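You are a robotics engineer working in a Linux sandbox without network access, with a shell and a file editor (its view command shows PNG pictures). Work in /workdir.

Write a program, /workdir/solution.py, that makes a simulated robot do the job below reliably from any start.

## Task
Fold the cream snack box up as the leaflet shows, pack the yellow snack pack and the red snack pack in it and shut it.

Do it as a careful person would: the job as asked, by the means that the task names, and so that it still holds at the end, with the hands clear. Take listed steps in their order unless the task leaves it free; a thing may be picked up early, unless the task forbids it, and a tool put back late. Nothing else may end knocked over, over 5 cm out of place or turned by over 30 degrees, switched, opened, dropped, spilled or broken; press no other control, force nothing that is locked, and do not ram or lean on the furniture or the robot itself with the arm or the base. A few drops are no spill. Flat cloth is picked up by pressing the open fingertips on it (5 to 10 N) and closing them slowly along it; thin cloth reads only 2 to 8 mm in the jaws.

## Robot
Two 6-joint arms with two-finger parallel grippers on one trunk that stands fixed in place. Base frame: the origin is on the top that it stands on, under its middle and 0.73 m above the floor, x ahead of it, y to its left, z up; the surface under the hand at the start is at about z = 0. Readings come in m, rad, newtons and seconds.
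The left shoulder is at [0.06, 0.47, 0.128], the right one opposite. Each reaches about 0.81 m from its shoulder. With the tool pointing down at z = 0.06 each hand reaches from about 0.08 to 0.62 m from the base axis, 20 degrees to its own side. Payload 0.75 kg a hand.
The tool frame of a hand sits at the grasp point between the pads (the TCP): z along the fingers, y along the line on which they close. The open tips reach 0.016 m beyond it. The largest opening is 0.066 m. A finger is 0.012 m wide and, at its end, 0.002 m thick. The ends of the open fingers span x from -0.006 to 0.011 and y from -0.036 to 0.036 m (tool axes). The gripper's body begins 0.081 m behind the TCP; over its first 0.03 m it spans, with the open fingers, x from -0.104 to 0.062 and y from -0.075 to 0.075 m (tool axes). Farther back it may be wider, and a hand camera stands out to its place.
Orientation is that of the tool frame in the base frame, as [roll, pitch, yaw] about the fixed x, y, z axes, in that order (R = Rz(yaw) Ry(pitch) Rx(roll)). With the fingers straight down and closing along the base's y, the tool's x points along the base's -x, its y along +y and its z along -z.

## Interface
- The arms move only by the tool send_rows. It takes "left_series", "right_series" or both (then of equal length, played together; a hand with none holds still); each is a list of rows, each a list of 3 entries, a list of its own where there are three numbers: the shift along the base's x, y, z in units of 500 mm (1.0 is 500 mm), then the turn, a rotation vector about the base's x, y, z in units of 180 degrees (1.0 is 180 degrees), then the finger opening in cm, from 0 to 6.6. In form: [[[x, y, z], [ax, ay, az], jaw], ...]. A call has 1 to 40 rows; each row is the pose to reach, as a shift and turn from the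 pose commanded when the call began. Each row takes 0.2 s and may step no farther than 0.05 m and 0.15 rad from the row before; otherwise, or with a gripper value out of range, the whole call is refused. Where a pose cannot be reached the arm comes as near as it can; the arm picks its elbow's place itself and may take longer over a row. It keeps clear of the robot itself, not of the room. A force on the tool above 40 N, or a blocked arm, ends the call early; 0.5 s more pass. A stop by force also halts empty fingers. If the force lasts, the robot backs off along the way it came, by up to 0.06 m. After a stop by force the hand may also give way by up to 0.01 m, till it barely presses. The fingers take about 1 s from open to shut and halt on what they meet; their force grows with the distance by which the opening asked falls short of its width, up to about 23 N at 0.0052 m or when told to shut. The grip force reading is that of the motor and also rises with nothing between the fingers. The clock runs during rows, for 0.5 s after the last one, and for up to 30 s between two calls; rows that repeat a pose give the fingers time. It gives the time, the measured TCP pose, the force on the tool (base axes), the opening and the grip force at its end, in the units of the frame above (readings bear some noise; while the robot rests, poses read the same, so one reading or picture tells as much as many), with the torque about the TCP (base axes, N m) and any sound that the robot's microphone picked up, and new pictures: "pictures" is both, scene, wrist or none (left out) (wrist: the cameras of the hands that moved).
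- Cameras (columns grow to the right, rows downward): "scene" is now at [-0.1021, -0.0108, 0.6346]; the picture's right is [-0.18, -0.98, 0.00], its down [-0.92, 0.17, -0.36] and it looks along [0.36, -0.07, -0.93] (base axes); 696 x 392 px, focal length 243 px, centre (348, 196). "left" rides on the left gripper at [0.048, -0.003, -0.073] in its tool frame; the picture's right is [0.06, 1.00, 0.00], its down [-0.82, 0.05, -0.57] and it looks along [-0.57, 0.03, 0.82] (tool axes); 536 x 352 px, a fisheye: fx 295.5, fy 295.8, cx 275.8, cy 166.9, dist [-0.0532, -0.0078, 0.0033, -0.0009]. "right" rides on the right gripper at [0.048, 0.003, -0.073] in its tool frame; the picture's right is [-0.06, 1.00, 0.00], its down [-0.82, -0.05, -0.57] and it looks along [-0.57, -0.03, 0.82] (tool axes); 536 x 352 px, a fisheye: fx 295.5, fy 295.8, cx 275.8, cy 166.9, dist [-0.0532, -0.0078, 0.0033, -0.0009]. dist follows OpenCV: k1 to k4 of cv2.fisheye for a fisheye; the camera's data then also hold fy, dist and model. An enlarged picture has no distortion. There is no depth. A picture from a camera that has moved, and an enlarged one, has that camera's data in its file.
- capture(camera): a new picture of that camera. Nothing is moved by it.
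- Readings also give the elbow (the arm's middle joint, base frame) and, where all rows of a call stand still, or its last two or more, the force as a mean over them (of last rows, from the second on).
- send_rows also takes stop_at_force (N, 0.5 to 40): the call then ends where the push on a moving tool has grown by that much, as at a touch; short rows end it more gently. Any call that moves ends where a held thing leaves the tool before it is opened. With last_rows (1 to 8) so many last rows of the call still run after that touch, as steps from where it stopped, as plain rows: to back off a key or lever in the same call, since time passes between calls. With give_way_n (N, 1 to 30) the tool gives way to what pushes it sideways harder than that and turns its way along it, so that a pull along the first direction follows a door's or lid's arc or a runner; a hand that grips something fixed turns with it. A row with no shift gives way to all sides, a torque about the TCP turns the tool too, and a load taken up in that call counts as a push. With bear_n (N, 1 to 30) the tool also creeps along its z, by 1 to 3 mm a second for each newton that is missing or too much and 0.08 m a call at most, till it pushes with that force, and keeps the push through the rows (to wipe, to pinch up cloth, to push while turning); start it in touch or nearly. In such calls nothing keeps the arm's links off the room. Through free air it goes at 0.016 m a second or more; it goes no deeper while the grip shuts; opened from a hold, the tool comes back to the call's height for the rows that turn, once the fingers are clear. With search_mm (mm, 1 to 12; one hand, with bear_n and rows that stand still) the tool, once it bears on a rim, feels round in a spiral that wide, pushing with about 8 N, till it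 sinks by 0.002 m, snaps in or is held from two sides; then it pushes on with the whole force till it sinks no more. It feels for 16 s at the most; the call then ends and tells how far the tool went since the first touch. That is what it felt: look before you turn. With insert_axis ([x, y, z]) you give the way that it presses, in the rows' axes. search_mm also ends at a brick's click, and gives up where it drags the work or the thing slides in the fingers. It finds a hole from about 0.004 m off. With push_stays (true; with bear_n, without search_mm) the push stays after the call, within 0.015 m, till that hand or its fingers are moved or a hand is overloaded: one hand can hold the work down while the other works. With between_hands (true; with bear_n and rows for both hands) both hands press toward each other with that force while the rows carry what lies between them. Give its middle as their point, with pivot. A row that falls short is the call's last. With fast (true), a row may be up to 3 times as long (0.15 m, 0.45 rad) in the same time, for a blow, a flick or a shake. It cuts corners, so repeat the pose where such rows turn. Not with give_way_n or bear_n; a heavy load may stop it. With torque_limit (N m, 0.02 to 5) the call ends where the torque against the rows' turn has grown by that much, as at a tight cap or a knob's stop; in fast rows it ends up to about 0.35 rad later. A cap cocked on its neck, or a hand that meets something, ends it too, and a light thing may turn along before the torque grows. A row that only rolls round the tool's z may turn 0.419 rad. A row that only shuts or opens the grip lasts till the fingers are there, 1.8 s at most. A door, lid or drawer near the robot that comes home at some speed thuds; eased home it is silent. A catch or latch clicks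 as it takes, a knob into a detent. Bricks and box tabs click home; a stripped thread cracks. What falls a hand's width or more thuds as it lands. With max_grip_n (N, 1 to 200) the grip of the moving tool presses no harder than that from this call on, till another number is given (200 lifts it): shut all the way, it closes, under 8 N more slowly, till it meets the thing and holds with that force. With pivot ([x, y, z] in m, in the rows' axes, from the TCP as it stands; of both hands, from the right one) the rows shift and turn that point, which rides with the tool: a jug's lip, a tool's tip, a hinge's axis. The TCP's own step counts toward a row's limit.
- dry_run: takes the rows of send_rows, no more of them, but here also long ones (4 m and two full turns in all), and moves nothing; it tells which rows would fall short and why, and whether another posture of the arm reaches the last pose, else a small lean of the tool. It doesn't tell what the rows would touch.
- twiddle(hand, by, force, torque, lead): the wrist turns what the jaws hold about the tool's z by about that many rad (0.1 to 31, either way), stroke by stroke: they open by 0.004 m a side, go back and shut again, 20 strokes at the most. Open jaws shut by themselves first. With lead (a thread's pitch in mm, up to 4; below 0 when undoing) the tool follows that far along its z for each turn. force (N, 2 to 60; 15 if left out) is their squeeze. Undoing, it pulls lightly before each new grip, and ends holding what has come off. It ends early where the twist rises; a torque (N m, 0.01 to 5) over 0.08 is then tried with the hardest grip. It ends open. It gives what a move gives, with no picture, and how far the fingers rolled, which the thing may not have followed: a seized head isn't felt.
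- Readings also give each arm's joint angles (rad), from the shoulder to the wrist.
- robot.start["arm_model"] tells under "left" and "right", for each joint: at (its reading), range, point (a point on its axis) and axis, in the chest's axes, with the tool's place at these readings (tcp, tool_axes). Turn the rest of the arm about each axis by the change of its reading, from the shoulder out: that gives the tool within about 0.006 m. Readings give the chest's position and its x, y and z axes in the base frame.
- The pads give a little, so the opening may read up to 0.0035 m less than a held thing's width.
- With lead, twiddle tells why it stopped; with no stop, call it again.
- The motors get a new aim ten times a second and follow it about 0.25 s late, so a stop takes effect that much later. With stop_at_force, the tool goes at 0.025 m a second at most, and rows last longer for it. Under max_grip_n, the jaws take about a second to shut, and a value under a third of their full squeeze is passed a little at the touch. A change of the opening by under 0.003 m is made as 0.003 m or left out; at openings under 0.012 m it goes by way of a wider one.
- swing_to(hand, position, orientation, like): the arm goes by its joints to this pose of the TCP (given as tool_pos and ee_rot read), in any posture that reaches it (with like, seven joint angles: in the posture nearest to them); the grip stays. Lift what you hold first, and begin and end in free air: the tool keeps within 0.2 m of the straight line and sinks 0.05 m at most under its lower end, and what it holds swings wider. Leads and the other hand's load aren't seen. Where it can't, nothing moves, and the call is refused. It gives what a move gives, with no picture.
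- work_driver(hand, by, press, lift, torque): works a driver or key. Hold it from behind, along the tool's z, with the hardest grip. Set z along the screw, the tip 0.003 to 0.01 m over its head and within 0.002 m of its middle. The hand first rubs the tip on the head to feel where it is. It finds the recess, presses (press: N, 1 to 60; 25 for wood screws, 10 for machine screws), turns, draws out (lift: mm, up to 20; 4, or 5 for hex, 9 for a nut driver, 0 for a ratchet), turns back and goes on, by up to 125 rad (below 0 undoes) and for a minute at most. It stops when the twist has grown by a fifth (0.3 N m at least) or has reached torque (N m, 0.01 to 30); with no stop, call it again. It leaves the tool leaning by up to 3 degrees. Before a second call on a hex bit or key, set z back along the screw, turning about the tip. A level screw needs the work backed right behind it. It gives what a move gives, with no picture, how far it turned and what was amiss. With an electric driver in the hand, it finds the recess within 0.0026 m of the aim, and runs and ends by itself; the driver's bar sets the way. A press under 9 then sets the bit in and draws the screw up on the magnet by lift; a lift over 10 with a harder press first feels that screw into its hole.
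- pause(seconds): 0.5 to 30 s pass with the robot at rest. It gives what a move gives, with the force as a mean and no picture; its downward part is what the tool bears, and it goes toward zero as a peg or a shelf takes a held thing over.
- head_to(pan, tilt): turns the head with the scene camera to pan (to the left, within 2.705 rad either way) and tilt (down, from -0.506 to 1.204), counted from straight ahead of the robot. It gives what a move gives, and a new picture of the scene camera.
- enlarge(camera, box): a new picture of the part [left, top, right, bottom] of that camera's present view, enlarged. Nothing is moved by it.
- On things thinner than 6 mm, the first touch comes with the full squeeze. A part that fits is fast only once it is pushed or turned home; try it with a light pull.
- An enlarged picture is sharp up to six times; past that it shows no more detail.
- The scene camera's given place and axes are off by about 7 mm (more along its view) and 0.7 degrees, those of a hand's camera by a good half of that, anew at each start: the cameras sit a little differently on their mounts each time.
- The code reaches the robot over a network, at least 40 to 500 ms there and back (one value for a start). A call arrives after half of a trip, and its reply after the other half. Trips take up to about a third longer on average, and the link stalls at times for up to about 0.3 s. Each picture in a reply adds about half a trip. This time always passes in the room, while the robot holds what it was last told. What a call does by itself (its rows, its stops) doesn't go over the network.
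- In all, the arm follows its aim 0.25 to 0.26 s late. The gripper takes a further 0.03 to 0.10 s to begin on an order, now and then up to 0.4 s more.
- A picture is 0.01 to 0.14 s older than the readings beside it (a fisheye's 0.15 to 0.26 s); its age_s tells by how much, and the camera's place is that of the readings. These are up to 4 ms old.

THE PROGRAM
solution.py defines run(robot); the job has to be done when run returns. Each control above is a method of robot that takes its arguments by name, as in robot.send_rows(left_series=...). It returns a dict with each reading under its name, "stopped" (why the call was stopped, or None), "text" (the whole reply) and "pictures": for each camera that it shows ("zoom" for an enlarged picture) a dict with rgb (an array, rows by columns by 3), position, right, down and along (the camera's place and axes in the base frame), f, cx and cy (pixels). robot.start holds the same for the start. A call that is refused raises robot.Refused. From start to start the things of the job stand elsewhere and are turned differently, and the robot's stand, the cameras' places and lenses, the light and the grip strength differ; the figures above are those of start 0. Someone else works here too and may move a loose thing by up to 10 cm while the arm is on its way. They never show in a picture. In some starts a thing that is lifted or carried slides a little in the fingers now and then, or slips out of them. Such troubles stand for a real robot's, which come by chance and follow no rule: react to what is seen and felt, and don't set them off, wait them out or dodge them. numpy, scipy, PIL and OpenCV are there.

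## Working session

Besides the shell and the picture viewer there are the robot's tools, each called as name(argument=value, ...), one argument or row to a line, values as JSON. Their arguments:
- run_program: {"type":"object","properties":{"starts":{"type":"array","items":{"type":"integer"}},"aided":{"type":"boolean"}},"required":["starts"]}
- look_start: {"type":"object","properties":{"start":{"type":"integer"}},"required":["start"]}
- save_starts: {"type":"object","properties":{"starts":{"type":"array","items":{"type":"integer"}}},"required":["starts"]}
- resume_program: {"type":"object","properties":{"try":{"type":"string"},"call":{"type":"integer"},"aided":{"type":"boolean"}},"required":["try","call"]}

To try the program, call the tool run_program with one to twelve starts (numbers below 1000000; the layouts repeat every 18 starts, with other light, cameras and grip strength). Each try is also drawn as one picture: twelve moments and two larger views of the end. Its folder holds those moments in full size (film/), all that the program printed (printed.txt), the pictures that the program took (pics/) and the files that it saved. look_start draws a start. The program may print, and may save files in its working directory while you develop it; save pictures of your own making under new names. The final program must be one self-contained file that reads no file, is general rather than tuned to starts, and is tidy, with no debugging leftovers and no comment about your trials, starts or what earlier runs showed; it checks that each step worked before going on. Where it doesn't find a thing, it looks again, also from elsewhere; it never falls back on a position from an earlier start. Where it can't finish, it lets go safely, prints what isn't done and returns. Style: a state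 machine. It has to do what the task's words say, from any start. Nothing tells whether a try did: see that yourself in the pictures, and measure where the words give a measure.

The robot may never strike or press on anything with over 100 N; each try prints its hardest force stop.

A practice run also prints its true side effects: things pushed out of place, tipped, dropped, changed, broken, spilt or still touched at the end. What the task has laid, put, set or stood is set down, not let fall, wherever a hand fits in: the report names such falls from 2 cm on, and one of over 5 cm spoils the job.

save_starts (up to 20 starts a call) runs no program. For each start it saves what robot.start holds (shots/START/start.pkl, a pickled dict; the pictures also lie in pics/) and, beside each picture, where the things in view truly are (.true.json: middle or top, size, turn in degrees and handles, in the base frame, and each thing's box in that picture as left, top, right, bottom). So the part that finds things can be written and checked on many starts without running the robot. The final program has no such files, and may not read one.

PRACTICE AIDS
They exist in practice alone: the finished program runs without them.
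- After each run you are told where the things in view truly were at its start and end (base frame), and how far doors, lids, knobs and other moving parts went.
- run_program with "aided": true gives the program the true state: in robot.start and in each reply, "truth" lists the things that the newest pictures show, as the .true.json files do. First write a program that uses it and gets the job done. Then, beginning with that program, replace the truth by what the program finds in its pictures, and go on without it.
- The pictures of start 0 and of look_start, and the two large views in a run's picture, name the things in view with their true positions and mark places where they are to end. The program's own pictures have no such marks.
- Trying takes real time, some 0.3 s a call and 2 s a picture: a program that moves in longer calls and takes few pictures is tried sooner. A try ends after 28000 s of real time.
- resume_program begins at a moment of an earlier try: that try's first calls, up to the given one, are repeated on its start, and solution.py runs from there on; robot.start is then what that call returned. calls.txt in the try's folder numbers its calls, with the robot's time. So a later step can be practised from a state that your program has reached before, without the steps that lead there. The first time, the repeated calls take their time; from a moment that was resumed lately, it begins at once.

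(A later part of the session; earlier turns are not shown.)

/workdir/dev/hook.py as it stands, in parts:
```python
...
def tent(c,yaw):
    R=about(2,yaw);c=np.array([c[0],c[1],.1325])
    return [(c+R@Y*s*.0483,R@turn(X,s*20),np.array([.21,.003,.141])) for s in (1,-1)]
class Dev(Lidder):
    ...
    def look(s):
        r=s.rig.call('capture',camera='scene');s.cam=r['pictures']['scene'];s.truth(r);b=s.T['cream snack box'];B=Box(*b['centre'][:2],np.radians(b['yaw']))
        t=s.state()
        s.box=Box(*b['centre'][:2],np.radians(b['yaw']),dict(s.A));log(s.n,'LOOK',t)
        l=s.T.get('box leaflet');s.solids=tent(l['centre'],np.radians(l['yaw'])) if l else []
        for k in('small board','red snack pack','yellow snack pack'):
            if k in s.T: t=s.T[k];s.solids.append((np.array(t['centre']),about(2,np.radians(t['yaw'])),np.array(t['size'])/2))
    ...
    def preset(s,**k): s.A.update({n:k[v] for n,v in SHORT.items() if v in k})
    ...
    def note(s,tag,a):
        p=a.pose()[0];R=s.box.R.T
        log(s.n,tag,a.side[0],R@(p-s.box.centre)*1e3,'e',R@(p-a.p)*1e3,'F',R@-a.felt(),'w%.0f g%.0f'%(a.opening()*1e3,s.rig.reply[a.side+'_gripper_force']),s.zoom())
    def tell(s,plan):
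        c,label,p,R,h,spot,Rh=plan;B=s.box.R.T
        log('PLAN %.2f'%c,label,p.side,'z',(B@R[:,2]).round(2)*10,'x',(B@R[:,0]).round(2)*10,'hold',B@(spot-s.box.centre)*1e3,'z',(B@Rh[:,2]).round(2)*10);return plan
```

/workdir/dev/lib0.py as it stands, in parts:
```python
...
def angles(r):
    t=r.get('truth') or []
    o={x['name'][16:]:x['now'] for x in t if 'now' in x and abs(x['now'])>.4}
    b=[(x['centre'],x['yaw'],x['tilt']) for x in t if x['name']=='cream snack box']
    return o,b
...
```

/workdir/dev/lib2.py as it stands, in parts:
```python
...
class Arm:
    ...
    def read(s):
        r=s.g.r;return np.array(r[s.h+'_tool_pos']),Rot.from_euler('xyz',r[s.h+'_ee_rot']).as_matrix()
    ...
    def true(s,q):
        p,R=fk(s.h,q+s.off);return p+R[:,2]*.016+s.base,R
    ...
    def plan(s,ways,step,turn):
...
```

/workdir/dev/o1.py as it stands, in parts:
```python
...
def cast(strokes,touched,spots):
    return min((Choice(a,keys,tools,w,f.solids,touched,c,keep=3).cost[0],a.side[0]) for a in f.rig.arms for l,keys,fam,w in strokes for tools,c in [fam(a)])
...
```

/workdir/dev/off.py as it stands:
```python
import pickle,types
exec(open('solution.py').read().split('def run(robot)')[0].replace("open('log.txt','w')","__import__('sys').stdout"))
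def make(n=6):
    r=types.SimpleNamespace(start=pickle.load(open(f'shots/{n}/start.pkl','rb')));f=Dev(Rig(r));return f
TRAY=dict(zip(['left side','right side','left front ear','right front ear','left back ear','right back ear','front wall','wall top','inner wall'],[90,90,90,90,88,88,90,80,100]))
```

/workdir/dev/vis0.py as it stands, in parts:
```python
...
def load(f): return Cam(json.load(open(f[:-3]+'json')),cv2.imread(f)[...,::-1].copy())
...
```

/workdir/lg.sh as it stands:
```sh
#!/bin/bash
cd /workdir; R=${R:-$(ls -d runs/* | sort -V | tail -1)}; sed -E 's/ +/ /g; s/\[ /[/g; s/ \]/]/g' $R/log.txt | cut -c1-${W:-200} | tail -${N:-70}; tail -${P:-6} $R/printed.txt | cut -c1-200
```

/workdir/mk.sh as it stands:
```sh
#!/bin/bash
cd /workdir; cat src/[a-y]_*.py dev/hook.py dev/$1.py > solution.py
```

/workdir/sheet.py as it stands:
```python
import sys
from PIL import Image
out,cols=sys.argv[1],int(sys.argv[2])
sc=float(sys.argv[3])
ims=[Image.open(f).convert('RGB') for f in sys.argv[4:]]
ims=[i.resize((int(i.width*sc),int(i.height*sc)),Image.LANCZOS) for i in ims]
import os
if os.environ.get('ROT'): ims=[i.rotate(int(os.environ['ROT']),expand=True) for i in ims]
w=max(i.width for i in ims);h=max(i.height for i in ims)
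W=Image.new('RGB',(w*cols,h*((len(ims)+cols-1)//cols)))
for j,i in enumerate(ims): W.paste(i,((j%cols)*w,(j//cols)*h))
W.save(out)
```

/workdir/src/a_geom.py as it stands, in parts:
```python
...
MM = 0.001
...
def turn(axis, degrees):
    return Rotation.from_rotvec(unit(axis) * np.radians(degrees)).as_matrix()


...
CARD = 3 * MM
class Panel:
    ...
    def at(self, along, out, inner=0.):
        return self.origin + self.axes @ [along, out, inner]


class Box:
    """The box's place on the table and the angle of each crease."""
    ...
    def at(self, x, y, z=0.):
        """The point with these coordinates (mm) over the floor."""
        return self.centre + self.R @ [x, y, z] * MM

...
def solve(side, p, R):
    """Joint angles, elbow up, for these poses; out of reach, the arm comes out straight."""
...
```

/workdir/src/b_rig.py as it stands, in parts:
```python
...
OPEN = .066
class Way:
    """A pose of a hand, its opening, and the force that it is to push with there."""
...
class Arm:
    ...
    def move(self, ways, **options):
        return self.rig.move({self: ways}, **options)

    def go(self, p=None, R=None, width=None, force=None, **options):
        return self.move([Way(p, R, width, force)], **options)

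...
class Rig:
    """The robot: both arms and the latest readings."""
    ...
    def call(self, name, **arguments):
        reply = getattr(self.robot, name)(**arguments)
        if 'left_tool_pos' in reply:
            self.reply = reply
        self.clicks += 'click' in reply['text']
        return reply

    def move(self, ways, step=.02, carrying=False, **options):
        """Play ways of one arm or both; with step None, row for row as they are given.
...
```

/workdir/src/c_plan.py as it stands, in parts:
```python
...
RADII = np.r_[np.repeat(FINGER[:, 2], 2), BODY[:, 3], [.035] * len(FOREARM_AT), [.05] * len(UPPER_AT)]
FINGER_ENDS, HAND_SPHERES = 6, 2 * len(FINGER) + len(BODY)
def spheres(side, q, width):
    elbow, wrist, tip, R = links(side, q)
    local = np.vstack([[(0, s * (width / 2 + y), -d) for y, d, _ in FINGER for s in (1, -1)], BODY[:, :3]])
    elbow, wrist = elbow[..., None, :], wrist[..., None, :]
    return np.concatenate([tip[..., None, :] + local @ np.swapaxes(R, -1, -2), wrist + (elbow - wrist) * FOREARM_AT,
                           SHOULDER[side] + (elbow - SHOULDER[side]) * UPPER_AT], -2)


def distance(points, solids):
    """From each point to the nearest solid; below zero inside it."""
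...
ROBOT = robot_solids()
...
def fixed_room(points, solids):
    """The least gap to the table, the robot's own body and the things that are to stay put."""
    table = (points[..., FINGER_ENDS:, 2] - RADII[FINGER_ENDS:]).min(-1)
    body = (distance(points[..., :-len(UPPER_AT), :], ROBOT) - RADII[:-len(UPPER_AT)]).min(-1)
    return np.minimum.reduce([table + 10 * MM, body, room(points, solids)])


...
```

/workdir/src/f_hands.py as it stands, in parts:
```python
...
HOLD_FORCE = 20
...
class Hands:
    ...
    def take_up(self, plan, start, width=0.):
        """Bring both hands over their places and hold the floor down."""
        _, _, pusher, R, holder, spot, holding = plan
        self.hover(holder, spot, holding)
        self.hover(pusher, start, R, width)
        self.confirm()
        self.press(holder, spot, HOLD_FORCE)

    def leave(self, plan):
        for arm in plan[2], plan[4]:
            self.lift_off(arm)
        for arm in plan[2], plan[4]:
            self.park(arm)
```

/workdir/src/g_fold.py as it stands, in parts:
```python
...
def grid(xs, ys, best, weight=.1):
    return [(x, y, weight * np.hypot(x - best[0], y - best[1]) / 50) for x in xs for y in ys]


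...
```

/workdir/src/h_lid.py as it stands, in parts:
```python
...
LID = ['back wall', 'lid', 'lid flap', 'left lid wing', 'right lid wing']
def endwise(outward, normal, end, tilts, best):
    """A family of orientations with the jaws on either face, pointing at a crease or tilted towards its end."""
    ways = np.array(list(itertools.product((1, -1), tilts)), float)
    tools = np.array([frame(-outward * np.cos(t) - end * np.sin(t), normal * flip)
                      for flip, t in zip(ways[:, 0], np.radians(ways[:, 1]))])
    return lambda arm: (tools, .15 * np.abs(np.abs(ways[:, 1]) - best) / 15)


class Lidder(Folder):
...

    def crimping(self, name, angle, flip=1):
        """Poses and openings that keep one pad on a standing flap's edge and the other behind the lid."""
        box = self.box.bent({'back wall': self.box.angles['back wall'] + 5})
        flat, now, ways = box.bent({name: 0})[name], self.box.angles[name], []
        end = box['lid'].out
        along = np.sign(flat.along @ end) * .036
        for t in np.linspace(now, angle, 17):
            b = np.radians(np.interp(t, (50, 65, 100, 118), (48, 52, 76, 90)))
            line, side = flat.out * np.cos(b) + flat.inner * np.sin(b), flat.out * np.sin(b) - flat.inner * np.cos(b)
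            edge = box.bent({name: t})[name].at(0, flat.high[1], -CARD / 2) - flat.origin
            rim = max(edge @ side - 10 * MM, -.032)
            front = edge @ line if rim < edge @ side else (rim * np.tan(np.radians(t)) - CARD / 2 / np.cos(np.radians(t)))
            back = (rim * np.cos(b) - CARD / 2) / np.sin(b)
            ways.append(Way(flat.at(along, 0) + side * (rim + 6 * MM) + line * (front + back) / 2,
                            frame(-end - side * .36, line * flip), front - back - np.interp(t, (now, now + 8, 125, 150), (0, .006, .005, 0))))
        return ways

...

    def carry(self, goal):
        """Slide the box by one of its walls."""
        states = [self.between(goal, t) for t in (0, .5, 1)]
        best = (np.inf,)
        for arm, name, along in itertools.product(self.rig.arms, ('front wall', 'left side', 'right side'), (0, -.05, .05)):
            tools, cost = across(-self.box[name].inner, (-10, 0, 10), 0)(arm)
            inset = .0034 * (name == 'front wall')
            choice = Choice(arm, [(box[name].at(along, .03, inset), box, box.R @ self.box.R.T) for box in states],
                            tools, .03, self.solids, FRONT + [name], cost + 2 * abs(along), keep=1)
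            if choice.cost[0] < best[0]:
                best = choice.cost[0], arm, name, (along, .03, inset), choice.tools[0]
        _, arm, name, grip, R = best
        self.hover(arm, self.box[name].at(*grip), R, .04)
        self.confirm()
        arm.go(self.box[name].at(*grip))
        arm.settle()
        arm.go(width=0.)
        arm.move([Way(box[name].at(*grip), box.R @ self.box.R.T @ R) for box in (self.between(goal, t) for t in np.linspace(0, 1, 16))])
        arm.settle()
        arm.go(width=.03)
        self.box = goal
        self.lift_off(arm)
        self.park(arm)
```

```bash
cd /workdir && ./lg.sh && ls runs/062_start6 runs/062_start6/film pics | head -80
```

```text
1 LOOK LS90 RS90 LF90 RF90 LB89 RB86 F90 T80 I99 B42 L20 P1.3 LW0.7 RW65 @228,-59,2 -179/0
6 LOOK LS90 RS90 LF90 RF90 LB89 RB86 F90 T80 I99 B42 L20 P1.3 LW0.7 RW65 @228,-59,2 -179/0
PLAN 3.60 None right z [-2.7 -5.6 -7.9] x [7.4 4. -5.4] hold [-0. 40. 3.] z [0.6 2.5 -9.7]
11 behind r [88.4 161. 184.4] e [-1.8 -0.9 1.8] F [0.1 -1.2 1.2] w66 g0 B46 L20 P1.3 RW65 @228,-59,1 -179/0
13 astride r [89.2 147.4 157.3] e [-1. -0. 2.2] F [0.6 -0.6 -1.] w66 g0 B45 L22 P1.3 RW65 @228,-59,1 -179/0
15 crimp76 w49 r [85.8 147.4 156.] e [2.3 -1.3 1.4] F [-2.3 -0.4 1.4] w51 g7 B45 L24 P1.3 RW76 @228,-59,1 -179/0
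17 crimp88 w46 r [81.7 147.1 156.3] e [3. -0.9 1.4] F [-4.3 -2.9 -0.6] w48 g11 B45 L23 P1.3 RW86 @229,-59,1 -178/0
19 crimp100 w42 r [77.4 147.1 156.] e [3.8 -0.9 1.1] F [-2.3 -2.1 0.8] w45 g12 B45 L24 P1.3 RW96 @229,-59,1 -178/0
21 crimp112 w37 r [73.4 147.1 156.] e [4.5 -1.8 1.4] F [-4.1 0.3 1.1] w42 g20 B45 L24 P1.3 RW106 @229,-59,1 -178/0
23 crimp124 w32 r [71.3 148.2 155.4] e [7.8 -2.4 1.6] F [-7.9 -3.6 -4.1] w42 g19 B44 L25 P1.3 RW110 @229,-59,1 -178/0
25 crimp136 w29 r [70.7 149.3 154.8] e [7.2 -3.9 2.] F [-4.4 2.4 -0.7] w41 g19 B43 L25 P1.3 RW111 @229,-58,1 -178/0
27 crimp148 w22 r [69.2 153.3 153.3] e [5.7 -4. 2.3] F [-5. 2.3 -0.2] w41 g22 B41 L26 P1.3 RW112 @229,-59,1 -178/0
29 crimp160 w14 r [68.4 156.5 151.2] e [4.9 -4.8 1.8] F [-2.8 3.4 -0.1] w41 g22 B39 L28 P1.3 RW112 @229,-59,1 -178/0
31 held r [67.6 157.3 150.8] e [4.1 -3.9 1.4] F [-1.6 2.9 -1.6] w41 g22 B38 L29 P1.2 RW113 @230,-59,1 -178/0
left B42 L22 P1.2 RW66 @230,-59,2 -178/0
43 LOOK B42 L22 P1.2 LW0.6 RW66 @230,-59,2 -178/0
56 LOOK B42 L21 P1.2 LW0.6 RW66 @190,-58,2 150/0
PLAN 0.07 0.04 right z [8.2 -2.5 -5.2] x [5.7 3.8 7.3] hold [0. 0. 3.] z [0.7 2.5 -9.7]
61 taken r [-103. 179.8 144.7] e [0.5 0.5 0.7] F [1.2 1.4 0.2] w5 g0 B42 L21 P1.2 LW0.6 @190,-58,1 150/0
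63 twist42 r [-102. 171.8 148.7] e [-2.1 0.7 0.6] F [0.4 -2.1 1.2] w7 g5 B43 L20 P1.2 LW29 @190,-58,1 150/0
65 twist83 r [-93.6 166.3 151.1] e [-2.5 -0.8 0.9] F [1. -1.6 -0.5] w7 g4 B43 L20 P1.2 LW71 @190,-58,1 150/0
!! 67 stopped in row 7 (right hand): the held thing left the tool; the commanded pose is now the measured one
68 twist125 r [-80.4 169. 150.9] e [1. -0.2 1.8] F [-0.3 2.9 -0.3] w7 g3 B43 L20 P1.2 LW113 @189,-58,2 149/0
left B42 L20 P1.2 LW64 @180,-54,2 150/0
81 LOOK B42 L20 P1.2 LW64 RW66 @180,-54,2 150/0
PLAN 3.62 None right z [2.7 -5.7 -7.8] x [7.4 -4. 5.4] hold [-0. 40. 3.] z [-0.5 2.5 -9.7]
86 behind r [-91.2 165.6 182.6] e [0.1 1.4 0.7] F [0.4 -1.9 1.5] w66 g0 B46 L20 P1.2 LW64 @180,-54,1 150/0
88 astride r [-92.2 148.9 156.8] e [-1. -0.5 2.3] F [0.1 0. -0.6] w66 g0 B46 L22 P1.2 LW64 @180,-54,1 150/0
90 crimp75 w49 r [-87.3 149.4 155.5] e [-3.3 -1.2 1.5] F [1.9 -1.1 0.2] w54 g14 B45 L23 P1.2 LW75 @180,-54,1 150/0
92 crimp87 w46 r [-83.4 149.2 155.7] e [-4.3 -0.6 1.3] F [1.6 -1.3 0.8] w50 g13 B45 L23 P1.2 LW87 @180,-54,1 150/0
94 crimp99 w42 r [-79.8 149.3 155.6] e [-5.8 -0.4 1.2] F [4.1 -2.4 -1.4] w46 g21 B44 L24 P1.2 LW96 @180,-54,1 150/0
96 crimp111 w37 r [-75.1 149.9 154.7] e [-5.9 -0.7 0.7] F [2.5 -1.7 -0.3] w42 g22 B43 L25 P1.2 LW107 @179,-54,1 150/0
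98 crimp123 w32 r [-73.5 151.3 153.5] e [-10. -1. 0.2] F [7.2 0.6 -2.2] w41 g19 B41 L27 P1.2 LW112 @179,-54,1 150/0
100 crimp135 w29 r [-72.8 152.3 153.2] e [-9.3 -2.5 1.] F [5.4 2.9 -0.9] w41 g19 B41 L27 P1.2 LW112 @179,-54,1 150/0
102 crimp147 w22 r [-70.9 157.3 151.9] e [-7.4 -1.7 1.6] F [4.1 3.4 -0.8] w40 g22 B40 L27 P1.2 LW114 @179,-54,1 149/0
104 crimp160 w14 r [-70.1 160. 150.7] e [-6.6 -2.9 2.] F [3.4 3.3 0.] w40 g22 B39 L27 P1.2 LW114 @179,-54,1 149/0
106 held r [-68.8 160.6 150.7] e [-5.3 -2.3 2.] F [2.5 3.1 -0.8] w40 g22 B38 L27 P1.2 LW114 @178,-54,1 149/0
left B41 L21 P1.1 RW66 @178,-54,2 149/0
117 LOOK B41 L21 P1.1 LW67 RW66 @178,-54,2 149/0
pics:
a.png
leaf.png
sheet0.png
sheet1.png
sheet2.png

runs/062_start6:
calls.txt
film
film.png
log.txt
pics
printed.txt
solution.py

runs/062_start6/film:
00_1139s.png
01_1139s.png
02_1139s.png
03_1139s.png
04_1142s.png
05_1193s.png
06_1193s.png
07_1213s.png
08_1261s.png
09_1311s.png
10_1311s.png
11_1311s.png
```

View /workdir/start0/pics/000_scene.png

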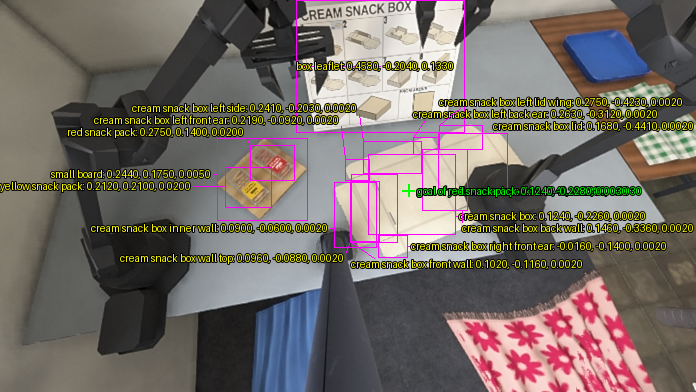

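View /workdir/pics/leaf.png

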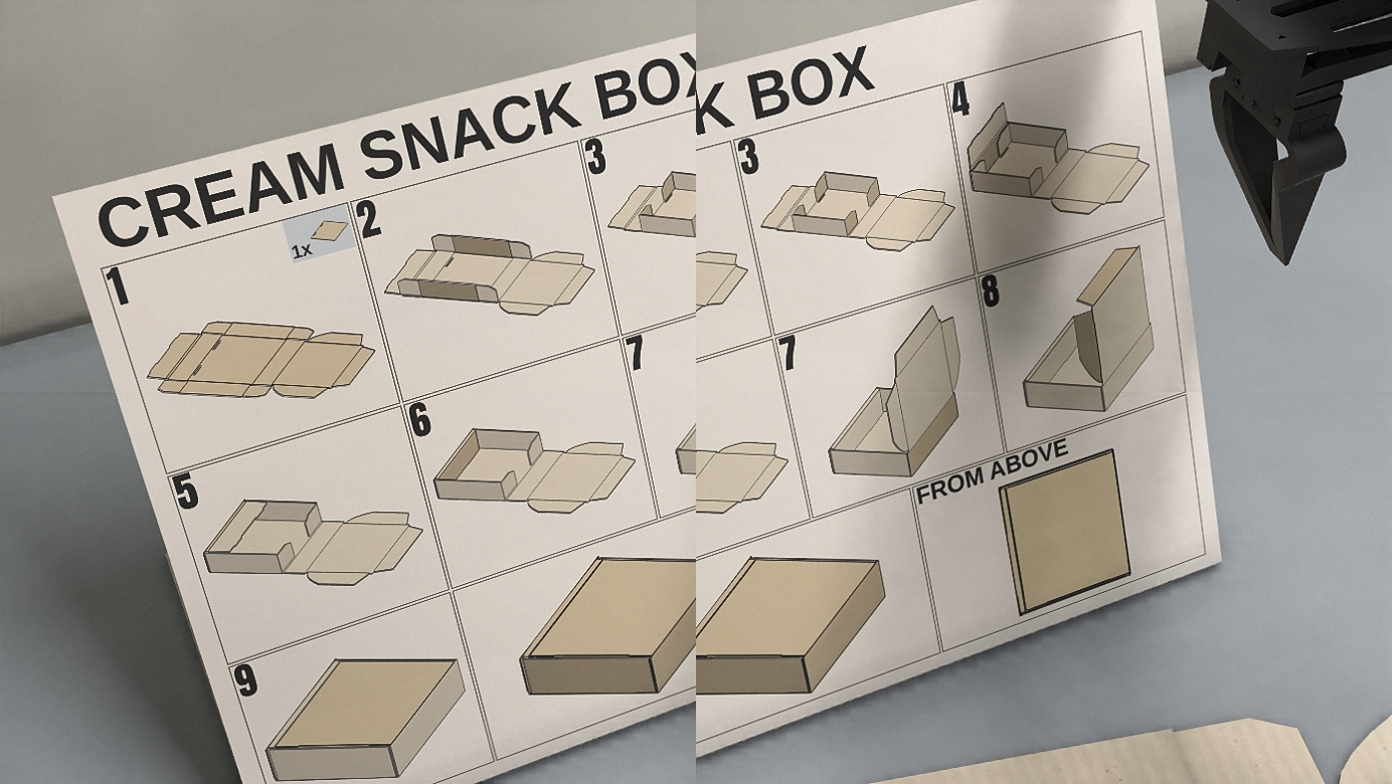

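View /workdir/runs/062_start6/film.png

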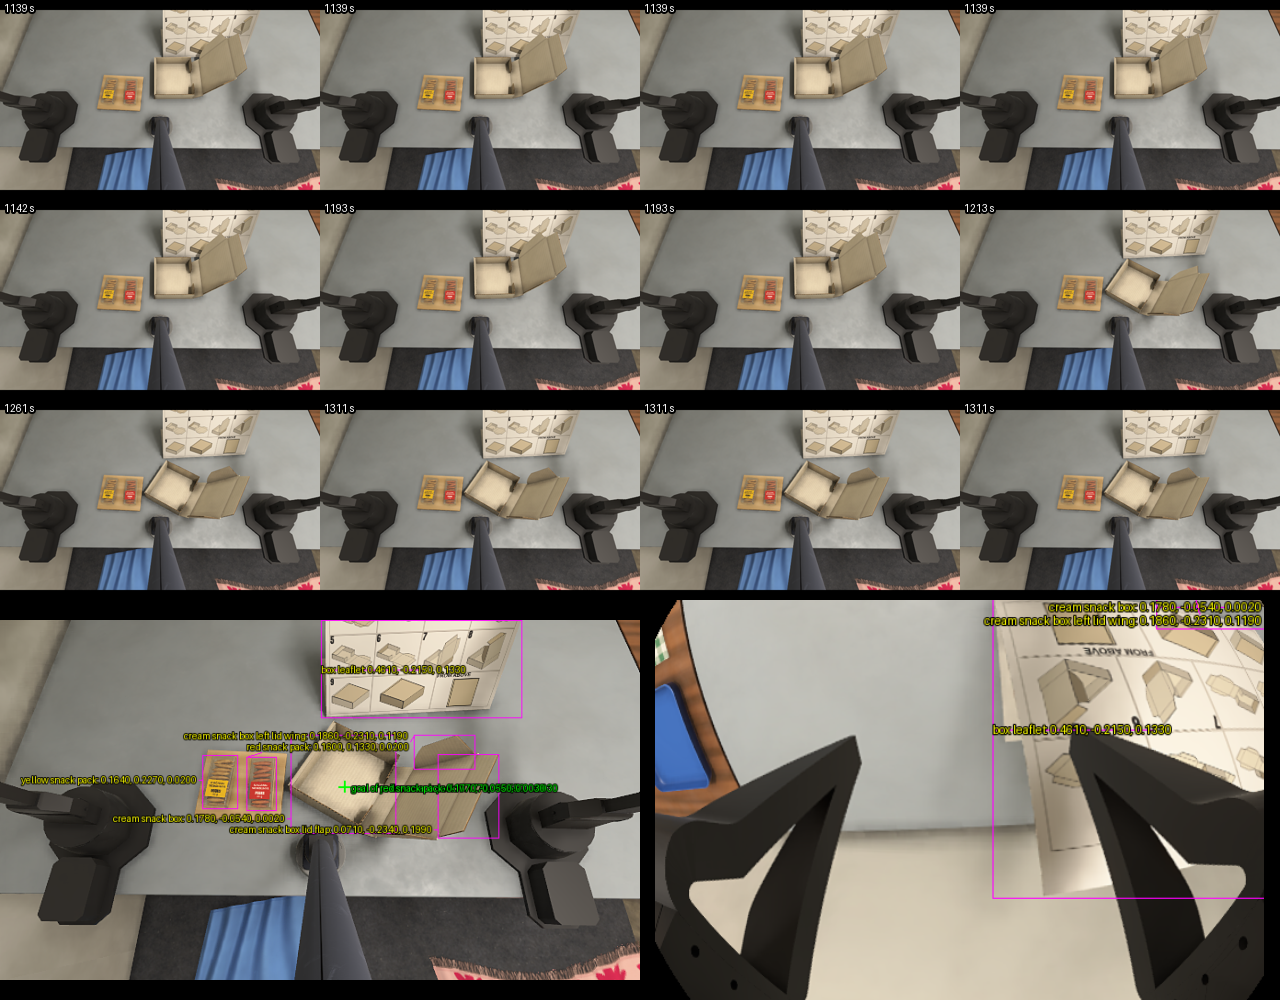

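```bash
cd /workdir && python - <<'E'
s=open('src/h_lid.py').read()
a=s.index("    def crimping(");b=s.index("    def carry(")
new='''    def crimping(self, name, along):
        """For each stage of a crimp: the box, the hand's point, the turn of its jaws, their opening and its push."""
        box = self.box.bent({'back wall': self.box.angles['back wall'] + self.LEAN, 'lid': self.box.angles['lid'] + self.LEAN / 2})
        flat, stages = box.bent({name: 0})[name], []
        for angle, slant, reach, push in self.CRIMP:
            rotation = turn(flat.along, slant)
            line, bent = rotation @ flat.out, box.bent({name: angle or self.box.angles[name]})
            behind = flat.at(along, -reach * MM, -CARD / 2)
            width = OPEN if angle <= 100 else (bent[name].at(along, flat.high[1], -CARD / 2) - behind) @ line
            stages.append((bent, behind + line * width / 2, rotation, width, -flat.out * push))
        return flat, stages

    LEAN = 6
    CRIMP = ((0, 48, 15, 0), (0, 48, 34, 1), (80, 52, 43, 4), (90, 55, 50, 6), (100, 55, 59, 7.5),
             (112, 61, 58, 5), (130, 71, 57, 4), (150, 81, 55, 3), (168, 86, 53, 3))

    def plan_crimp(self, name):
        strokes = []
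        end = self.box[name].along if name == 'lid flap' else self.box['lid'].out
        sign = np.sign(self.box[name].along @ end)
        for along in (0., -.04, .04) if name == 'lid flap' else (0., sign * .02):
            flat, stages = self.crimping(name, along)
            tilts = (-40, -20, 0, 20, 40) if name == 'lid flap' else (0, 20, 35, 50)
            keys = [(p, box, rotation) for box, p, rotation, *_ in stages[::2]]
            strokes.append((along, keys, endwise(-flat.inner, flat.out, end, tilts, 0), .05))
        return self.cast(strokes, LID, grid((-50, 0, 50), (-30, 20, 55), (0, 55), .2))

    def crimp(self, plan, name):
        """With one finger behind the lid, wedge a standing flap over with the other; then roll on and pinch."""
        _, along, pusher, R, holder, *_ = plan
        flat, stages = self.crimping(name, along)
        ways = [Way(p, rotation @ R, width if width == OPEN else width - 7 * MM, force) for _, p, rotation, width, force in stages]
        start = ways[0].p - ways[0].R[:, 2] * .05
        self.take_up(plan[:3] + (ways[0].R,) + plan[4:], start, OPEN)
        pusher.go(start)
        for way, stage in zip(ways, self.CRIMP):
            self.rig.move({pusher: [way], holder: [Way(force=-Z * 25 - way.force * [1, 1, 0] * .8)]}, step=.004)
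            self.note('crimp%s w%d' % (stage, way.width * 1e3), pusher)
        self.rig.call('pause', seconds=4)
        self.note('held', pusher)
        self.rig.move({pusher: [Way(force=np.zeros(3))], holder: [Way(force=-Z * HOLD_FORCE)]})
        pusher.move([Way(ways[4].p, ways[4].R, OPEN), Way(ways[0].p, ways[0].R), Way(start)], step=.01)
        self.leave(plan)

'''
open('src/h_lid.py','w').write(s[:a]+new+s[b:])
E
cat > dev/e34.py <<'E'
def run(robot):
    f=Dev(Rig(robot));f.preset(LS=90,RS=90,LF=90,RF=90,LB=88,RB=86,F=90,T=80,I=99,B=42,L=21,RW=65);f.start(True)
    f.HIDE='LB RB LF RF LS RS F T I'.split();f.PARTS=3;f.ZY=130
    name='right lid wing';f.crimp(f.tell(f.plan_crimp(name)),name);f.look()
E
./mk.sh e34; cat dev/o1.py
cat > dev/o2.py <<'E'
exec(open('dev/off.py').read())
f=make(6);f.solids=tent((.461,-.215),np.radians(90))
print(f.rig.robot.start.keys())
import json
T=json.load(open('shots/6/pics/000_scene.true.json')) if 0 else None
for name in ('right lid wing','left lid wing','lid flap'):
  for x,y,yaw in ((.228,-.059,181),(.2,-.06,210),(.19,-.06,150),(.19,-.1,120),(.19,-.1,235)):
    f.box=Box(x,y,np.radians(yaw),TRAY|{'back wall':42,'lid':21,'right lid wing':65,'left lid wing':65,'lid flap':65*(name=='lid flap')})
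    p=f.plan_crimp(name);print(name,x,y,yaw,end=' ')
    f.tell(p) if len(p)>1 else print('none')
E
python dev/o2.py
```

```text
exec(open('dev/off.py').read())
f=make();f.solids=tent((.461,-.215),np.radians(-86))
def cast(strokes,touched,spots):
    return min((Choice(a,keys,tools,w,f.solids,touched,c,keep=3).cost[0],a.side[0]) for a in f.rig.arms for l,keys,fam,w in strokes for tools,c in [fam(a)])
f.cast=cast
for L in (21,40):
  for yaw in (120,150,180,210):
    for x,y in ((.17,-.2),(.17,-.1),(.17,-.02),(.22,-.15),(.22,-.05)):
        f.box=Box(x,y,np.radians(yaw),TRAY|{'back wall':42,'lid':L})
        print(L,yaw,x,y,*['%.1f%s'%f.plan_twist(n,140) for n in ('left lid wing','right lid wing','lid flap')],end=' | ')
    print()
dict_keys(['stopped', 'text', 'clock', 'left_tool_pos', 'left_ee_rot', 'left_ft_force', 'left_wrist_torque', 'left_grip_width', 'left_gripper_force', 'left_joint angles', 'left_elbow', 'right_tool_pos', 'right_ee_rot', 'right_ft_force', 'right_wrist_torque', 'right_grip_width', 'right_gripper_force', 'right_joint angles', 'right_elbow', 'chest position', 'chest axes', 'head pan, tilt', 'pictures', 'arm_model'])
right lid wing 0.228 -0.059 181 PLAN 0.82 -0.02 right z [ 0.  -9.5  3.1] x [0.  3.1 9.5] hold [ 0. 55.  3.] z [-0.7  2.5 -9.7]
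right lid wing 0.2 -0.06 210 PLAN 5.94 -0.02 right z [ 0.  -8.9 -4.5] x [-0.   4.5 -8.9] hold [ 0. 55.  3.] z [ 0.6  2.5 -9.7]
right lid wing 0.19 -0.06 150 PLAN 1.78 -0.02 right z [-0.  -9.7 -2.4] x [-0.   2.4 -9.7] hold [-0. 55.  3.] z [-0.5  2.5 -9.7]
right lid wing 0.19 -0.1 120 PLAN 12.29 -0.02 left z [ -0.  -10.   -0.1] x [  0.    0.1 -10. ] hold [-0. 55.  3.] z [  0.   0. -10.]
right lid wing 0.19 -0.1 235 PLAN 0.50 -0.02 right z [ 0.  -9.7 -2.4] x [-0.   2.4 -9.7] hold [ 0. 55.  3.] z [ 0.8  4.9 -8.7]
left lid wing 0.228 -0.059 181 PLAN 20.98 0.02 right z [ 0.  -8.9 -4.5] x [ 0.   4.5 -8.9] hold [ 0. 55.  3.] z [-0.7  2.5 -9.7]
left lid wing 0.2 -0.06 210 PLAN 32.04 0.02 right z [ 0.  -8.9 -4.5] x [-0.   4.5 -8.9] hold [ 0. 55.  3.] z [-0.7  2.5 -9.7]
left lid wing 0.19 -0.06 150 PLAN 0.17 0.02 right z [ 0.  -9.5  3.1] x [-0.   3.1  9.5] hold [-0. 55.  3.] z [-1.7  2.  -9.7]
left lid wing 0.19 -0.1 120 PLAN 5.17 0.02 right z [ 0.  -8.9 -4.5] x [ 0.   4.5 -8.9] hold [-0. 55.  3.] z [-2.4  1.  -9.7]
left lid wing 0.19 -0.1 235 PLAN 20.04 0.02 left z [-0.  -8.9 -4.5] x [ 0.  -4.5  8.9] hold [ 0. 55.  3.] z [-1.6  2.  -9.7]
lid flap 0.228 -0.059 181 PLAN 0.03 0.0 right z [ 0.  -9.5  3.1] x [10.  0.  0.] hold [ 0. 55.  3.] z [-0.7  2.5 -9.7]
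lid flap 0.2 -0.06 210 PLAN 0.03 0.04 right z [ 0.  -9.5  3.1] x [10. -0. -0.] hold [ 0. 55.  3.] z [ 0.6  2.5 -9.7]
lid flap 0.19 -0.06 150 PLAN 0.02 0.04 right z [ 0.  -9.5  3.1] x [-10.  -0.  -0.] hold [-0. 55.  3.] z [-0.5  2.5 -9.7]
lid flap 0.19 -0.1 120 PLAN 0.02 0.0 right z [ 0.  -9.5  3.1] x [-10.   0.   0.] hold [-0. 55.  3.] z [-1.6  2.  -9.7]
lid flap 0.19 -0.1 235 PLAN 0.58 0.04 right z [-6.4 -7.3  2.4] x [ 7.7 -6.1  2. ] hold [ 0. 55.  3.] z [ 0.8  4.9 -8.7]
```

resume_program(
  try="058_start6",
  call=616,
  aided=true,
)

```text
start 6: the program crashed; ended at 1167 s after 13 calls; force stops 1, the hardest at 46 N; side effects: none; picture: runs/063_start6/film.png
truly, at the start (base frame, m): cream snack box middle [0.135, -0.14, 0.002], turned -180.0 degrees; yellow snack pack middle [0.164, 0.227, 0.02], turned -94.0 degrees; cream snack box inside top [0.135, -0.142, 0.003], turned -180.0 degrees; red snack pack middle [0.16, 0.133, 0.02], turned -90.0 degrees; box leaflet middle [0.461, -0.215, 0.133], turned -86.0 degrees; cream snack box left side middle [0.255, -0.139, 0.002], turned to 0.0 degrees (shut 90.0, open 0.0); cream snack box left back ear middle [0.255, -0.251, 0.002], turned to 0.0 degrees (shut 90.0, open 0.0); cream snack box left front ear middle [0.254, -0.027, 0.002], turned to -0.0 degrees (shut 90.0, open 0.0); small board middle [0.162, 0.18, 0.005], turned -92.0 degrees; cream snack box back wall middle [0.135, -0.252, 0.002], turned to -0.0 degrees (shut 90.0, open 0.0); cream snack box front wall middle [0.135, -0.028, 0.002], turned to -0.0 degrees (shut 90.0, open 0.0); cream snack box inner wall middle [0.134, 0.03, 0.002], turned to -0.0 degrees (shut 90.0, open 0.0); cream snack box left lid wing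 middle [0.245, -0.362, 0.002], turned to 0.0 degrees (shut 90.0, open 0.0); cream snack box wall top middle [0.135, 0.001, 0.002], turned to -0.0 degrees (shut 90.0, open 0.0); cream snack box lid middle [0.136, -0.359, 0.002], turned to 0.0 degrees (shut 90.0, open 0.0); cream snack box right side middle [0.015, -0.14, 0.002], turned to 0.0 degrees (shut 90.0, open 0.0)
truly, at the end (base frame, m): cream snack box middle [0.228, -0.058, 0.002], turned -179.0 degrees; yellow snack pack middle [0.164, 0.227, 0.02], turned -94.0 degrees; cream snack box inside top [0.228, -0.06, 0.003], turned -179.0 degrees; red snack pack middle [0.16, 0.133, 0.02], turned -90.0 degrees; cream snack box back wall middle [0.231, -0.164, 0.019], turned to 42.1 degrees (shut 90.0, open 0.0); cream snack box right lid wing middle [0.134, -0.208, 0.119], turned to 65.0 degrees (shut 90.0, open 0.0); cream snack box right back ear middle [0.165, -0.144, 0.027], turned to 87.1 degrees (shut 90.0, open 0.0); cream snack box right side middle [0.135, -0.06, 0.027], turned to 90.6 degrees (shut 90.0, open 0.0); cream snack box left side middle [0.322, -0.056, 0.027], turned to 89.5 degrees (shut 90.0, open 0.0); cream snack box inner wall middle [0.226, 0.021, 0.029], turned to 99.3 degrees (shut 90.0, open 0.0); cream snack box front wall middle [0.226, 0.029, 0.027], turned to 89.5 degrees (shut 90.0, open 0.0); cream snack box wall top middle [0.226, 0.025, 0.053], turned to 79.8 degrees (shut 90.0, open 0.0); cream snack box lid middle [0.232, -0.22, 0.108], turned to 20.3 degrees (shut 90.0, open 0.0); cream snack box lid flap middle [0.233, -0.267, 0.199], turned to 1.3 degrees (shut 90.0, open 0.0); cream snack box left lid wing middle [0.341, -0.219, 0.111], turned to 0.7 degrees (shut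 90.0, open 0.0); box leaflet middle [0.461, -0.215, 0.133], turned -86.0 degrees
truly, parts that move: cream snack box left side turns from 90 (shut) to 0 (open) degrees: 0 at the start, 0 to 89.5 on the way, 89.5 at the end; cream snack box left back ear turns from 90 (shut) to 0 (open) degrees: 0 at the start, 0 to 88.6 on the way, 88.6 at the end; cream snack box left front ear turns from 90 (shut) to 0 (open) degrees: -0 at the start, -0 to 89.6 on the way, 89.6 at the end; cream snack box back wall turns from 90 (shut) to 0 (open) degrees: -0 at the start, -0 to 42.2 on the way, 42.1 at the end; cream snack box front wall turns from 90 (shut) to 0 (open) degrees: -0 at the start, -0 to 89.5 on the way, 89.5 at the end; cream snack box inner wall turns from 90 (shut) to 0 (open) degrees: -0 at the start, -0 to 99.3 on the way, 99.3 at the end; cream snack box left lid wing turns from 90 (shut) to 0 (open) degrees: 0 at the start, 0 to 0.7 on the way, 0.7 at the end; cream snack box wall top turns from 90 (shut) to 0 (open) degrees: -0 at the start, -0 to 79.8 on the way, 79.8 at the end
Traceback (most recent call last):
  File "solution.py", line 1075, in run
    name='right lid wing';f.crimp(f.tell(f.plan_crimp(name)),name);f.look()
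                          ~~~~~~~^^^^^^^^^^^^^^^^^^^^^^^^^^^^^^^^^
  File "solution.py", line 975, in crimp
    pusher.go(start)
    ~~~~~~~~~^^^^^^^
  File "solution.py", line 285, in go
    return self.move([Way(p, R, width, force)], **options)
           ~~~~~~~~~^^^^^^^^^^^^^^^^^^^^^^^^^^^^^^^^^^^^^^
  File "solution.py", line 282, in move
    return self.rig.move({self: ways}, **options)
           ~~~~~~~~~~~~~^^^^^^^^^^^^^^^^^^^^^^^^^
  File "solution.py", line 344, in move
    raise Retry(stop)
<run_path>.Retry: stopped in row 4 (right hand): the force on the tool passed its limit at 46 N (the readings are from after the stop); the commanded pose is now the measured one
```

```bash
cd /workdir && ./lg.sh
```

```text
1 LOOK LS90 RS90 LF90 RF90 LB89 RB86 F90 T80 I99 B42 L20 P1.3 LW0.7 RW65 @228,-59,2 -179/0
6 LOOK LS90 RS90 LF90 RF90 LB89 RB86 F90 T80 I99 B42 L20 P1.3 LW0.7 RW65 @228,-59,2 -179/0
PLAN 0.86 -0.02 right z [-0. -9.5 3.2] x [0. 3.2 9.5] hold [-0. 55. 3.] z [-0.7 2.5 -9.7]
!! 13 stopped in row 4 (right hand): the force on the tool passed its limit at 46 N (the readings are from after the stop); the commanded pose is now the measured one
  File "solution.py", line 282, in move
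    return self.rig.move({self: ways}, **options)
           ~~~~~~~~~~~~~^^^^^^^^^^^^^^^^^^^^^^^^^
  File "solution.py", line 344, in move
    raise Retry(stop)
<run_path>.Retry: stopped in row 4 (right hand): the force on the tool passed its limit at 46 N (the readings are from after the stop); the commanded pose is now the measured one
```

```bash
cd /workdir && ls runs/063_start6/film && cat > dev/o3.py <<'E'
exec(open('dev/off.py').read())
f=make(6);f.solids=tent((.461,-.215),np.radians(-86))
f.box=Box(.228,-.059,np.radians(181),TRAY|{'back wall':42,'lid':21,'right lid wing':65})
name='right lid wing';p=f.plan_crimp(name);flat,st=f.crimping(name,p[1]);R=st[0][2]@p[3]
for pt in (st[0][1],st[0][1]-R[:,2]*.05):
    q=solve('right',pt,R);s=spheres('right',q,OPEN);print(pt*1e3,q*57.3,(s[:,2]-RADII).min()*1e3,(distance(s[:-2],ROBOT)-RADII[:-2])*1e3)
E
python dev/o3.py; python sheet.py pics/a.png 2 1 $(ls runs/063_start6/film/*|tail -2)
```

```text
00_1139s.png
01_1139s.png
02_1139s.png
03_1139s.png
04_1139s.png
05_1139s.png
06_1139s.png
07_1142s.png
08_1142s.png
09_1142s.png
10_1167s.png
11_1167s.png
[ 133.7 -190.8  143. ] [ 121.3   16.9  159.6 -101.   101.3   10.1] 6.430984998263861 [173.5 149.9 152.9 146.9 130.  146.4 109.6 151.2 160.3 143.1 124.  105.4  87.5 121.4 107.1  83.5  92.1  91.   69.5  44.8  42.8  43.   61.9  93.3 130.4 169.9 210.8]
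[  97.1 -223.3  132.6] [138.7  20.6 159.4 -82.9 101.9  13.6] -3.9076514428012104 [136.1 167.6 117.6 166.2  97.3 160.5  79.9 144.4 134.5 112.7  93.6  75.7  56.3  88.8  74.7  53.4  59.9  61.1  41.8  18.1  34.7  39.6  56.5  87.3 124.1 163.7 204.6]
```

View /workdir/pics/a.png

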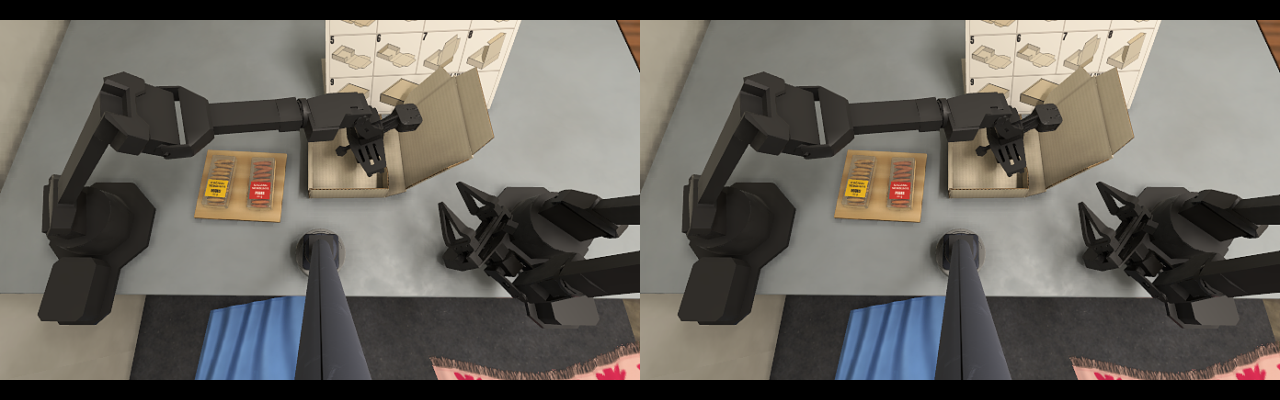

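```bash
cd /workdir && python - <<'E'
s=open('src/h_lid.py').read()
s=s.replace("""        return flat, stages

""","""        box, p, rotation, *rest = stages[0]
        return flat, [(self.box, p - rotation @ flat.inner * .035, rotation, *rest)] + stages

""")
s=s.replace("(0, 20, 35, 50)\n","(0, 20, 35, 50, 60)\n").replace("else (0., sign * .02):","else (0., sign * .025):")
s=s.replace("endwise(-flat.inner, flat.out, end, tilts, 0), .05))","endwise(-flat.inner, flat.out, end, tilts, 0 if name == 'lid flap' else 30), OPEN))")
s=s.replace("stages[::2]]","(stages[i] for i in (0, 2, 5, 7))]")
s=s.replace("""        start = ways[0].p - ways[0].R[:, 2] * .05
""","""        start = ways.pop(0).p
""")
open('src/h_lid.py','w').write(s)
s=open('src/c_plan.py').read()
s=s.replace("""    table = (points[..., FINGER_ENDS:, 2] - RADII[FINGER_ENDS:]).min(-1)
""","""    table = (points[..., FINGER_ENDS:, 2] - RADII[FINGER_ENDS:]).min(-1)
""")
open('src/c_plan.py','w').write(s)
E
./mk.sh e34; sed -i 's/np.radians(90))/np.radians(-86))/; /^print(f.rig/d' dev/o2.py; python dev/o2.py
```

```text
right lid wing 0.228 -0.059 181 PLAN 1.07 -0.025 right z [-0.  -9.7 -2.4] x [ 0.   2.4 -9.7] hold [ 0. 55.  3.] z [-0.7  2.5 -9.7]
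right lid wing 0.2 -0.06 210 PLAN 3.50 -0.025 right z [ 0.  -8.9 -4.5] x [-0.   4.5 -8.9] hold [ 0. 55.  3.] z [ 1.8  1.9 -9.7]
right lid wing 0.19 -0.06 150 PLAN 0.86 -0.025 right z [-0.  -9.7 -2.4] x [-0.   2.4 -9.7] hold [-0. 55.  3.] z [-0.5  2.5 -9.7]
right lid wing 0.19 -0.1 120 PLAN 10.48 -0.025 left z [ 0.  -9.7 -2.4] x [ 0.   2.4 -9.7] hold [-0. 55.  3.] z [  0.   0. -10.]
right lid wing 0.19 -0.1 235 PLAN 0.15 -0.025 right z [ 0.  -9.7 -2.4] x [-0.   2.4 -9.7] hold [ 0. 55.  3.] z [ 3.1  3.9 -8.7]
left lid wing 0.228 -0.059 181 PLAN 18.50 0.025 right z [-0.  -8.2 -5.8] x [-0.   5.8 -8.2] hold [ 0. 55.  3.] z [-0.7  2.5 -9.7]
left lid wing 0.2 -0.06 210 PLAN 37.84 0.025 right z [ 0.  -8.2 -5.8] x [ 0.   5.8 -8.2] hold [ 0. 55.  3.] z [-0.7  2.5 -9.7]
left lid wing 0.19 -0.06 150 PLAN 0.56 0.025 right z [ 0.  -9.5  3.1] x [-0.   3.1  9.5] hold [-0. 55.  3.] z [-1.7  2.  -9.7]
left lid wing 0.19 -0.1 120 PLAN 6.25 0.025 right z [ 0.  -8.9 -4.5] x [ 0.   4.5 -8.9] hold [-0. 55.  3.] z [-2.4  1.  -9.7]
left lid wing 0.19 -0.1 235 PLAN 22.03 0.025 left z [-0.  -8.2 -5.8] x [ 0.   5.8 -8.2] hold [ 0. 55.  3.] z [-2.6 -0.3 -9.7]
lid flap 0.228 -0.059 181 PLAN 0.03 0.0 right z [ 0.  -9.5  3.1] x [10.  0.  0.] hold [ 0. 55.  3.] z [-0.7  2.5 -9.7]
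lid flap 0.2 -0.06 210 PLAN 0.03 0.04 right z [ 0.  -9.5  3.1] x [10. -0. -0.] hold [ 0. 55.  3.] z [ 0.6  2.5 -9.7]
lid flap 0.19 -0.06 150 PLAN 0.02 0.04 right z [ 0.  -9.5  3.1] x [-10.  -0.  -0.] hold [-0. 55.  3.] z [-0.5  2.5 -9.7]
lid flap 0.19 -0.1 120 PLAN 0.02 0.0 right z [ 0.  -9.5  3.1] x [-10.   0.   0.] hold [-0. 55.  3.] z [-1.6  2.  -9.7]
lid flap 0.19 -0.1 235 PLAN 0.58 0.04 right z [-6.4 -7.3  2.4] x [ 7.7 -6.1  2. ] hold [ 0. 55.  3.] z [ 0.8  4.9 -8.7]
```

resume_program(
  try="058_start6",
  call=616,
  aided=true,
)

```text
start 6: the program ran to its end; ended at 1219 s after 50 calls; force stops 0; side effects: none; picture: runs/064_start6/film.png
truly, at the start (base frame, m): cream snack box middle [0.135, -0.14, 0.002], turned -180.0 degrees; yellow snack pack middle [0.164, 0.227, 0.02], turned -94.0 degrees; cream snack box inside top [0.135, -0.142, 0.003], turned -180.0 degrees; red snack pack middle [0.16, 0.133, 0.02], turned -90.0 degrees; box leaflet middle [0.461, -0.215, 0.133], turned -86.0 degrees; cream snack box left side middle [0.255, -0.139, 0.002], turned to 0.0 degrees (shut 90.0, open 0.0); cream snack box left back ear middle [0.255, -0.251, 0.002], turned to 0.0 degrees (shut 90.0, open 0.0); cream snack box left front ear middle [0.254, -0.027, 0.002], turned to -0.0 degrees (shut 90.0, open 0.0); small board middle [0.162, 0.18, 0.005], turned -92.0 degrees; cream snack box back wall middle [0.135, -0.252, 0.002], turned to -0.0 degrees (shut 90.0, open 0.0); cream snack box front wall middle [0.135, -0.028, 0.002], turned to -0.0 degrees (shut 90.0, open 0.0); cream snack box inner wall middle [0.134, 0.03, 0.002], turned to -0.0 degrees (shut 90.0, open 0.0); cream snack box left lid wing middle [0.245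, -0.362, 0.002], turned to 0.0 degrees (shut 90.0, open 0.0); cream snack box wall top middle [0.135, 0.001, 0.002], turned to -0.0 degrees (shut 90.0, open 0.0); cream snack box lid middle [0.136, -0.359, 0.002], turned to 0.0 degrees (shut 90.0, open 0.0); cream snack box right side middle [0.015, -0.14, 0.002], turned to 0.0 degrees (shut 90.0, open 0.0)
truly, at the end (base frame, m): cream snack box middle [0.225, -0.06, 0.002], turned -177.0 degrees; yellow snack pack middle [0.164, 0.227, 0.02], turned -94.0 degrees; cream snack box inside top [0.225, -0.062, 0.003], turned -177.0 degrees; red snack pack middle [0.16, 0.133, 0.02], turned -90.0 degrees; cream snack box lid flap middle [0.235, -0.264, 0.202], turned to 1.2 degrees (shut 90.0, open 0.0); cream snack box left lid wing middle [0.342, -0.215, 0.113], turned to 0.6 degrees (shut 90.0, open 0.0); box leaflet middle [0.461, -0.215, 0.133], turned -86.0 degrees; cream snack box lid middle [0.233, -0.219, 0.11], turned to 21.4 degrees (shut 90.0, open 0.0); cream snack box right lid wing middle [0.146, -0.208, 0.121], turned to 101.7 degrees (shut 90.0, open 0.0); cream snack box left back ear middle [0.295, -0.141, 0.027], turned to 88.5 degrees (shut 90.0, open 0.0)
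truly, parts that move: cream snack box left side turns from 90 (shut) to 0 (open) degrees: 0 at the start, 0 to 89.5 on the way, 89.5 at the end; cream snack box left back ear turns from 90 (shut) to 0 (open) degrees: 0 at the start, 0 to 88.6 on the way, 88.5 at the end; cream snack box left front ear turns from 90 (shut) to 0 (open) degrees: -0 at the start, -0 to 89.6 on the way, 89.6 at the end; cream snack box back wall turns from 90 (shut) to 0 (open) degrees: -0 at the start, -0 to 52.2 on the way, 42.9 at the end; cream snack box front wall turns from 90 (shut) to 0 (open) degrees: -0 at the start, -0 to 89.5 on the way, 89.5 at the end; cream snack box inner wall turns from 90 (shut) to 0 (open) degrees: -0 at the start, -0 to 99.3 on the way, 99.3 at the end; cream snack box left lid wing turns from 90 (shut) to 0 (open) degrees: 0 at the start, 0 to 0.7 on the way, 0.6 at the end; cream snack box wall top turns from 90 (shut) to 0 (open) degrees: -0 at the start, -0 to 79.8 on the way, 79.8 at the end
```

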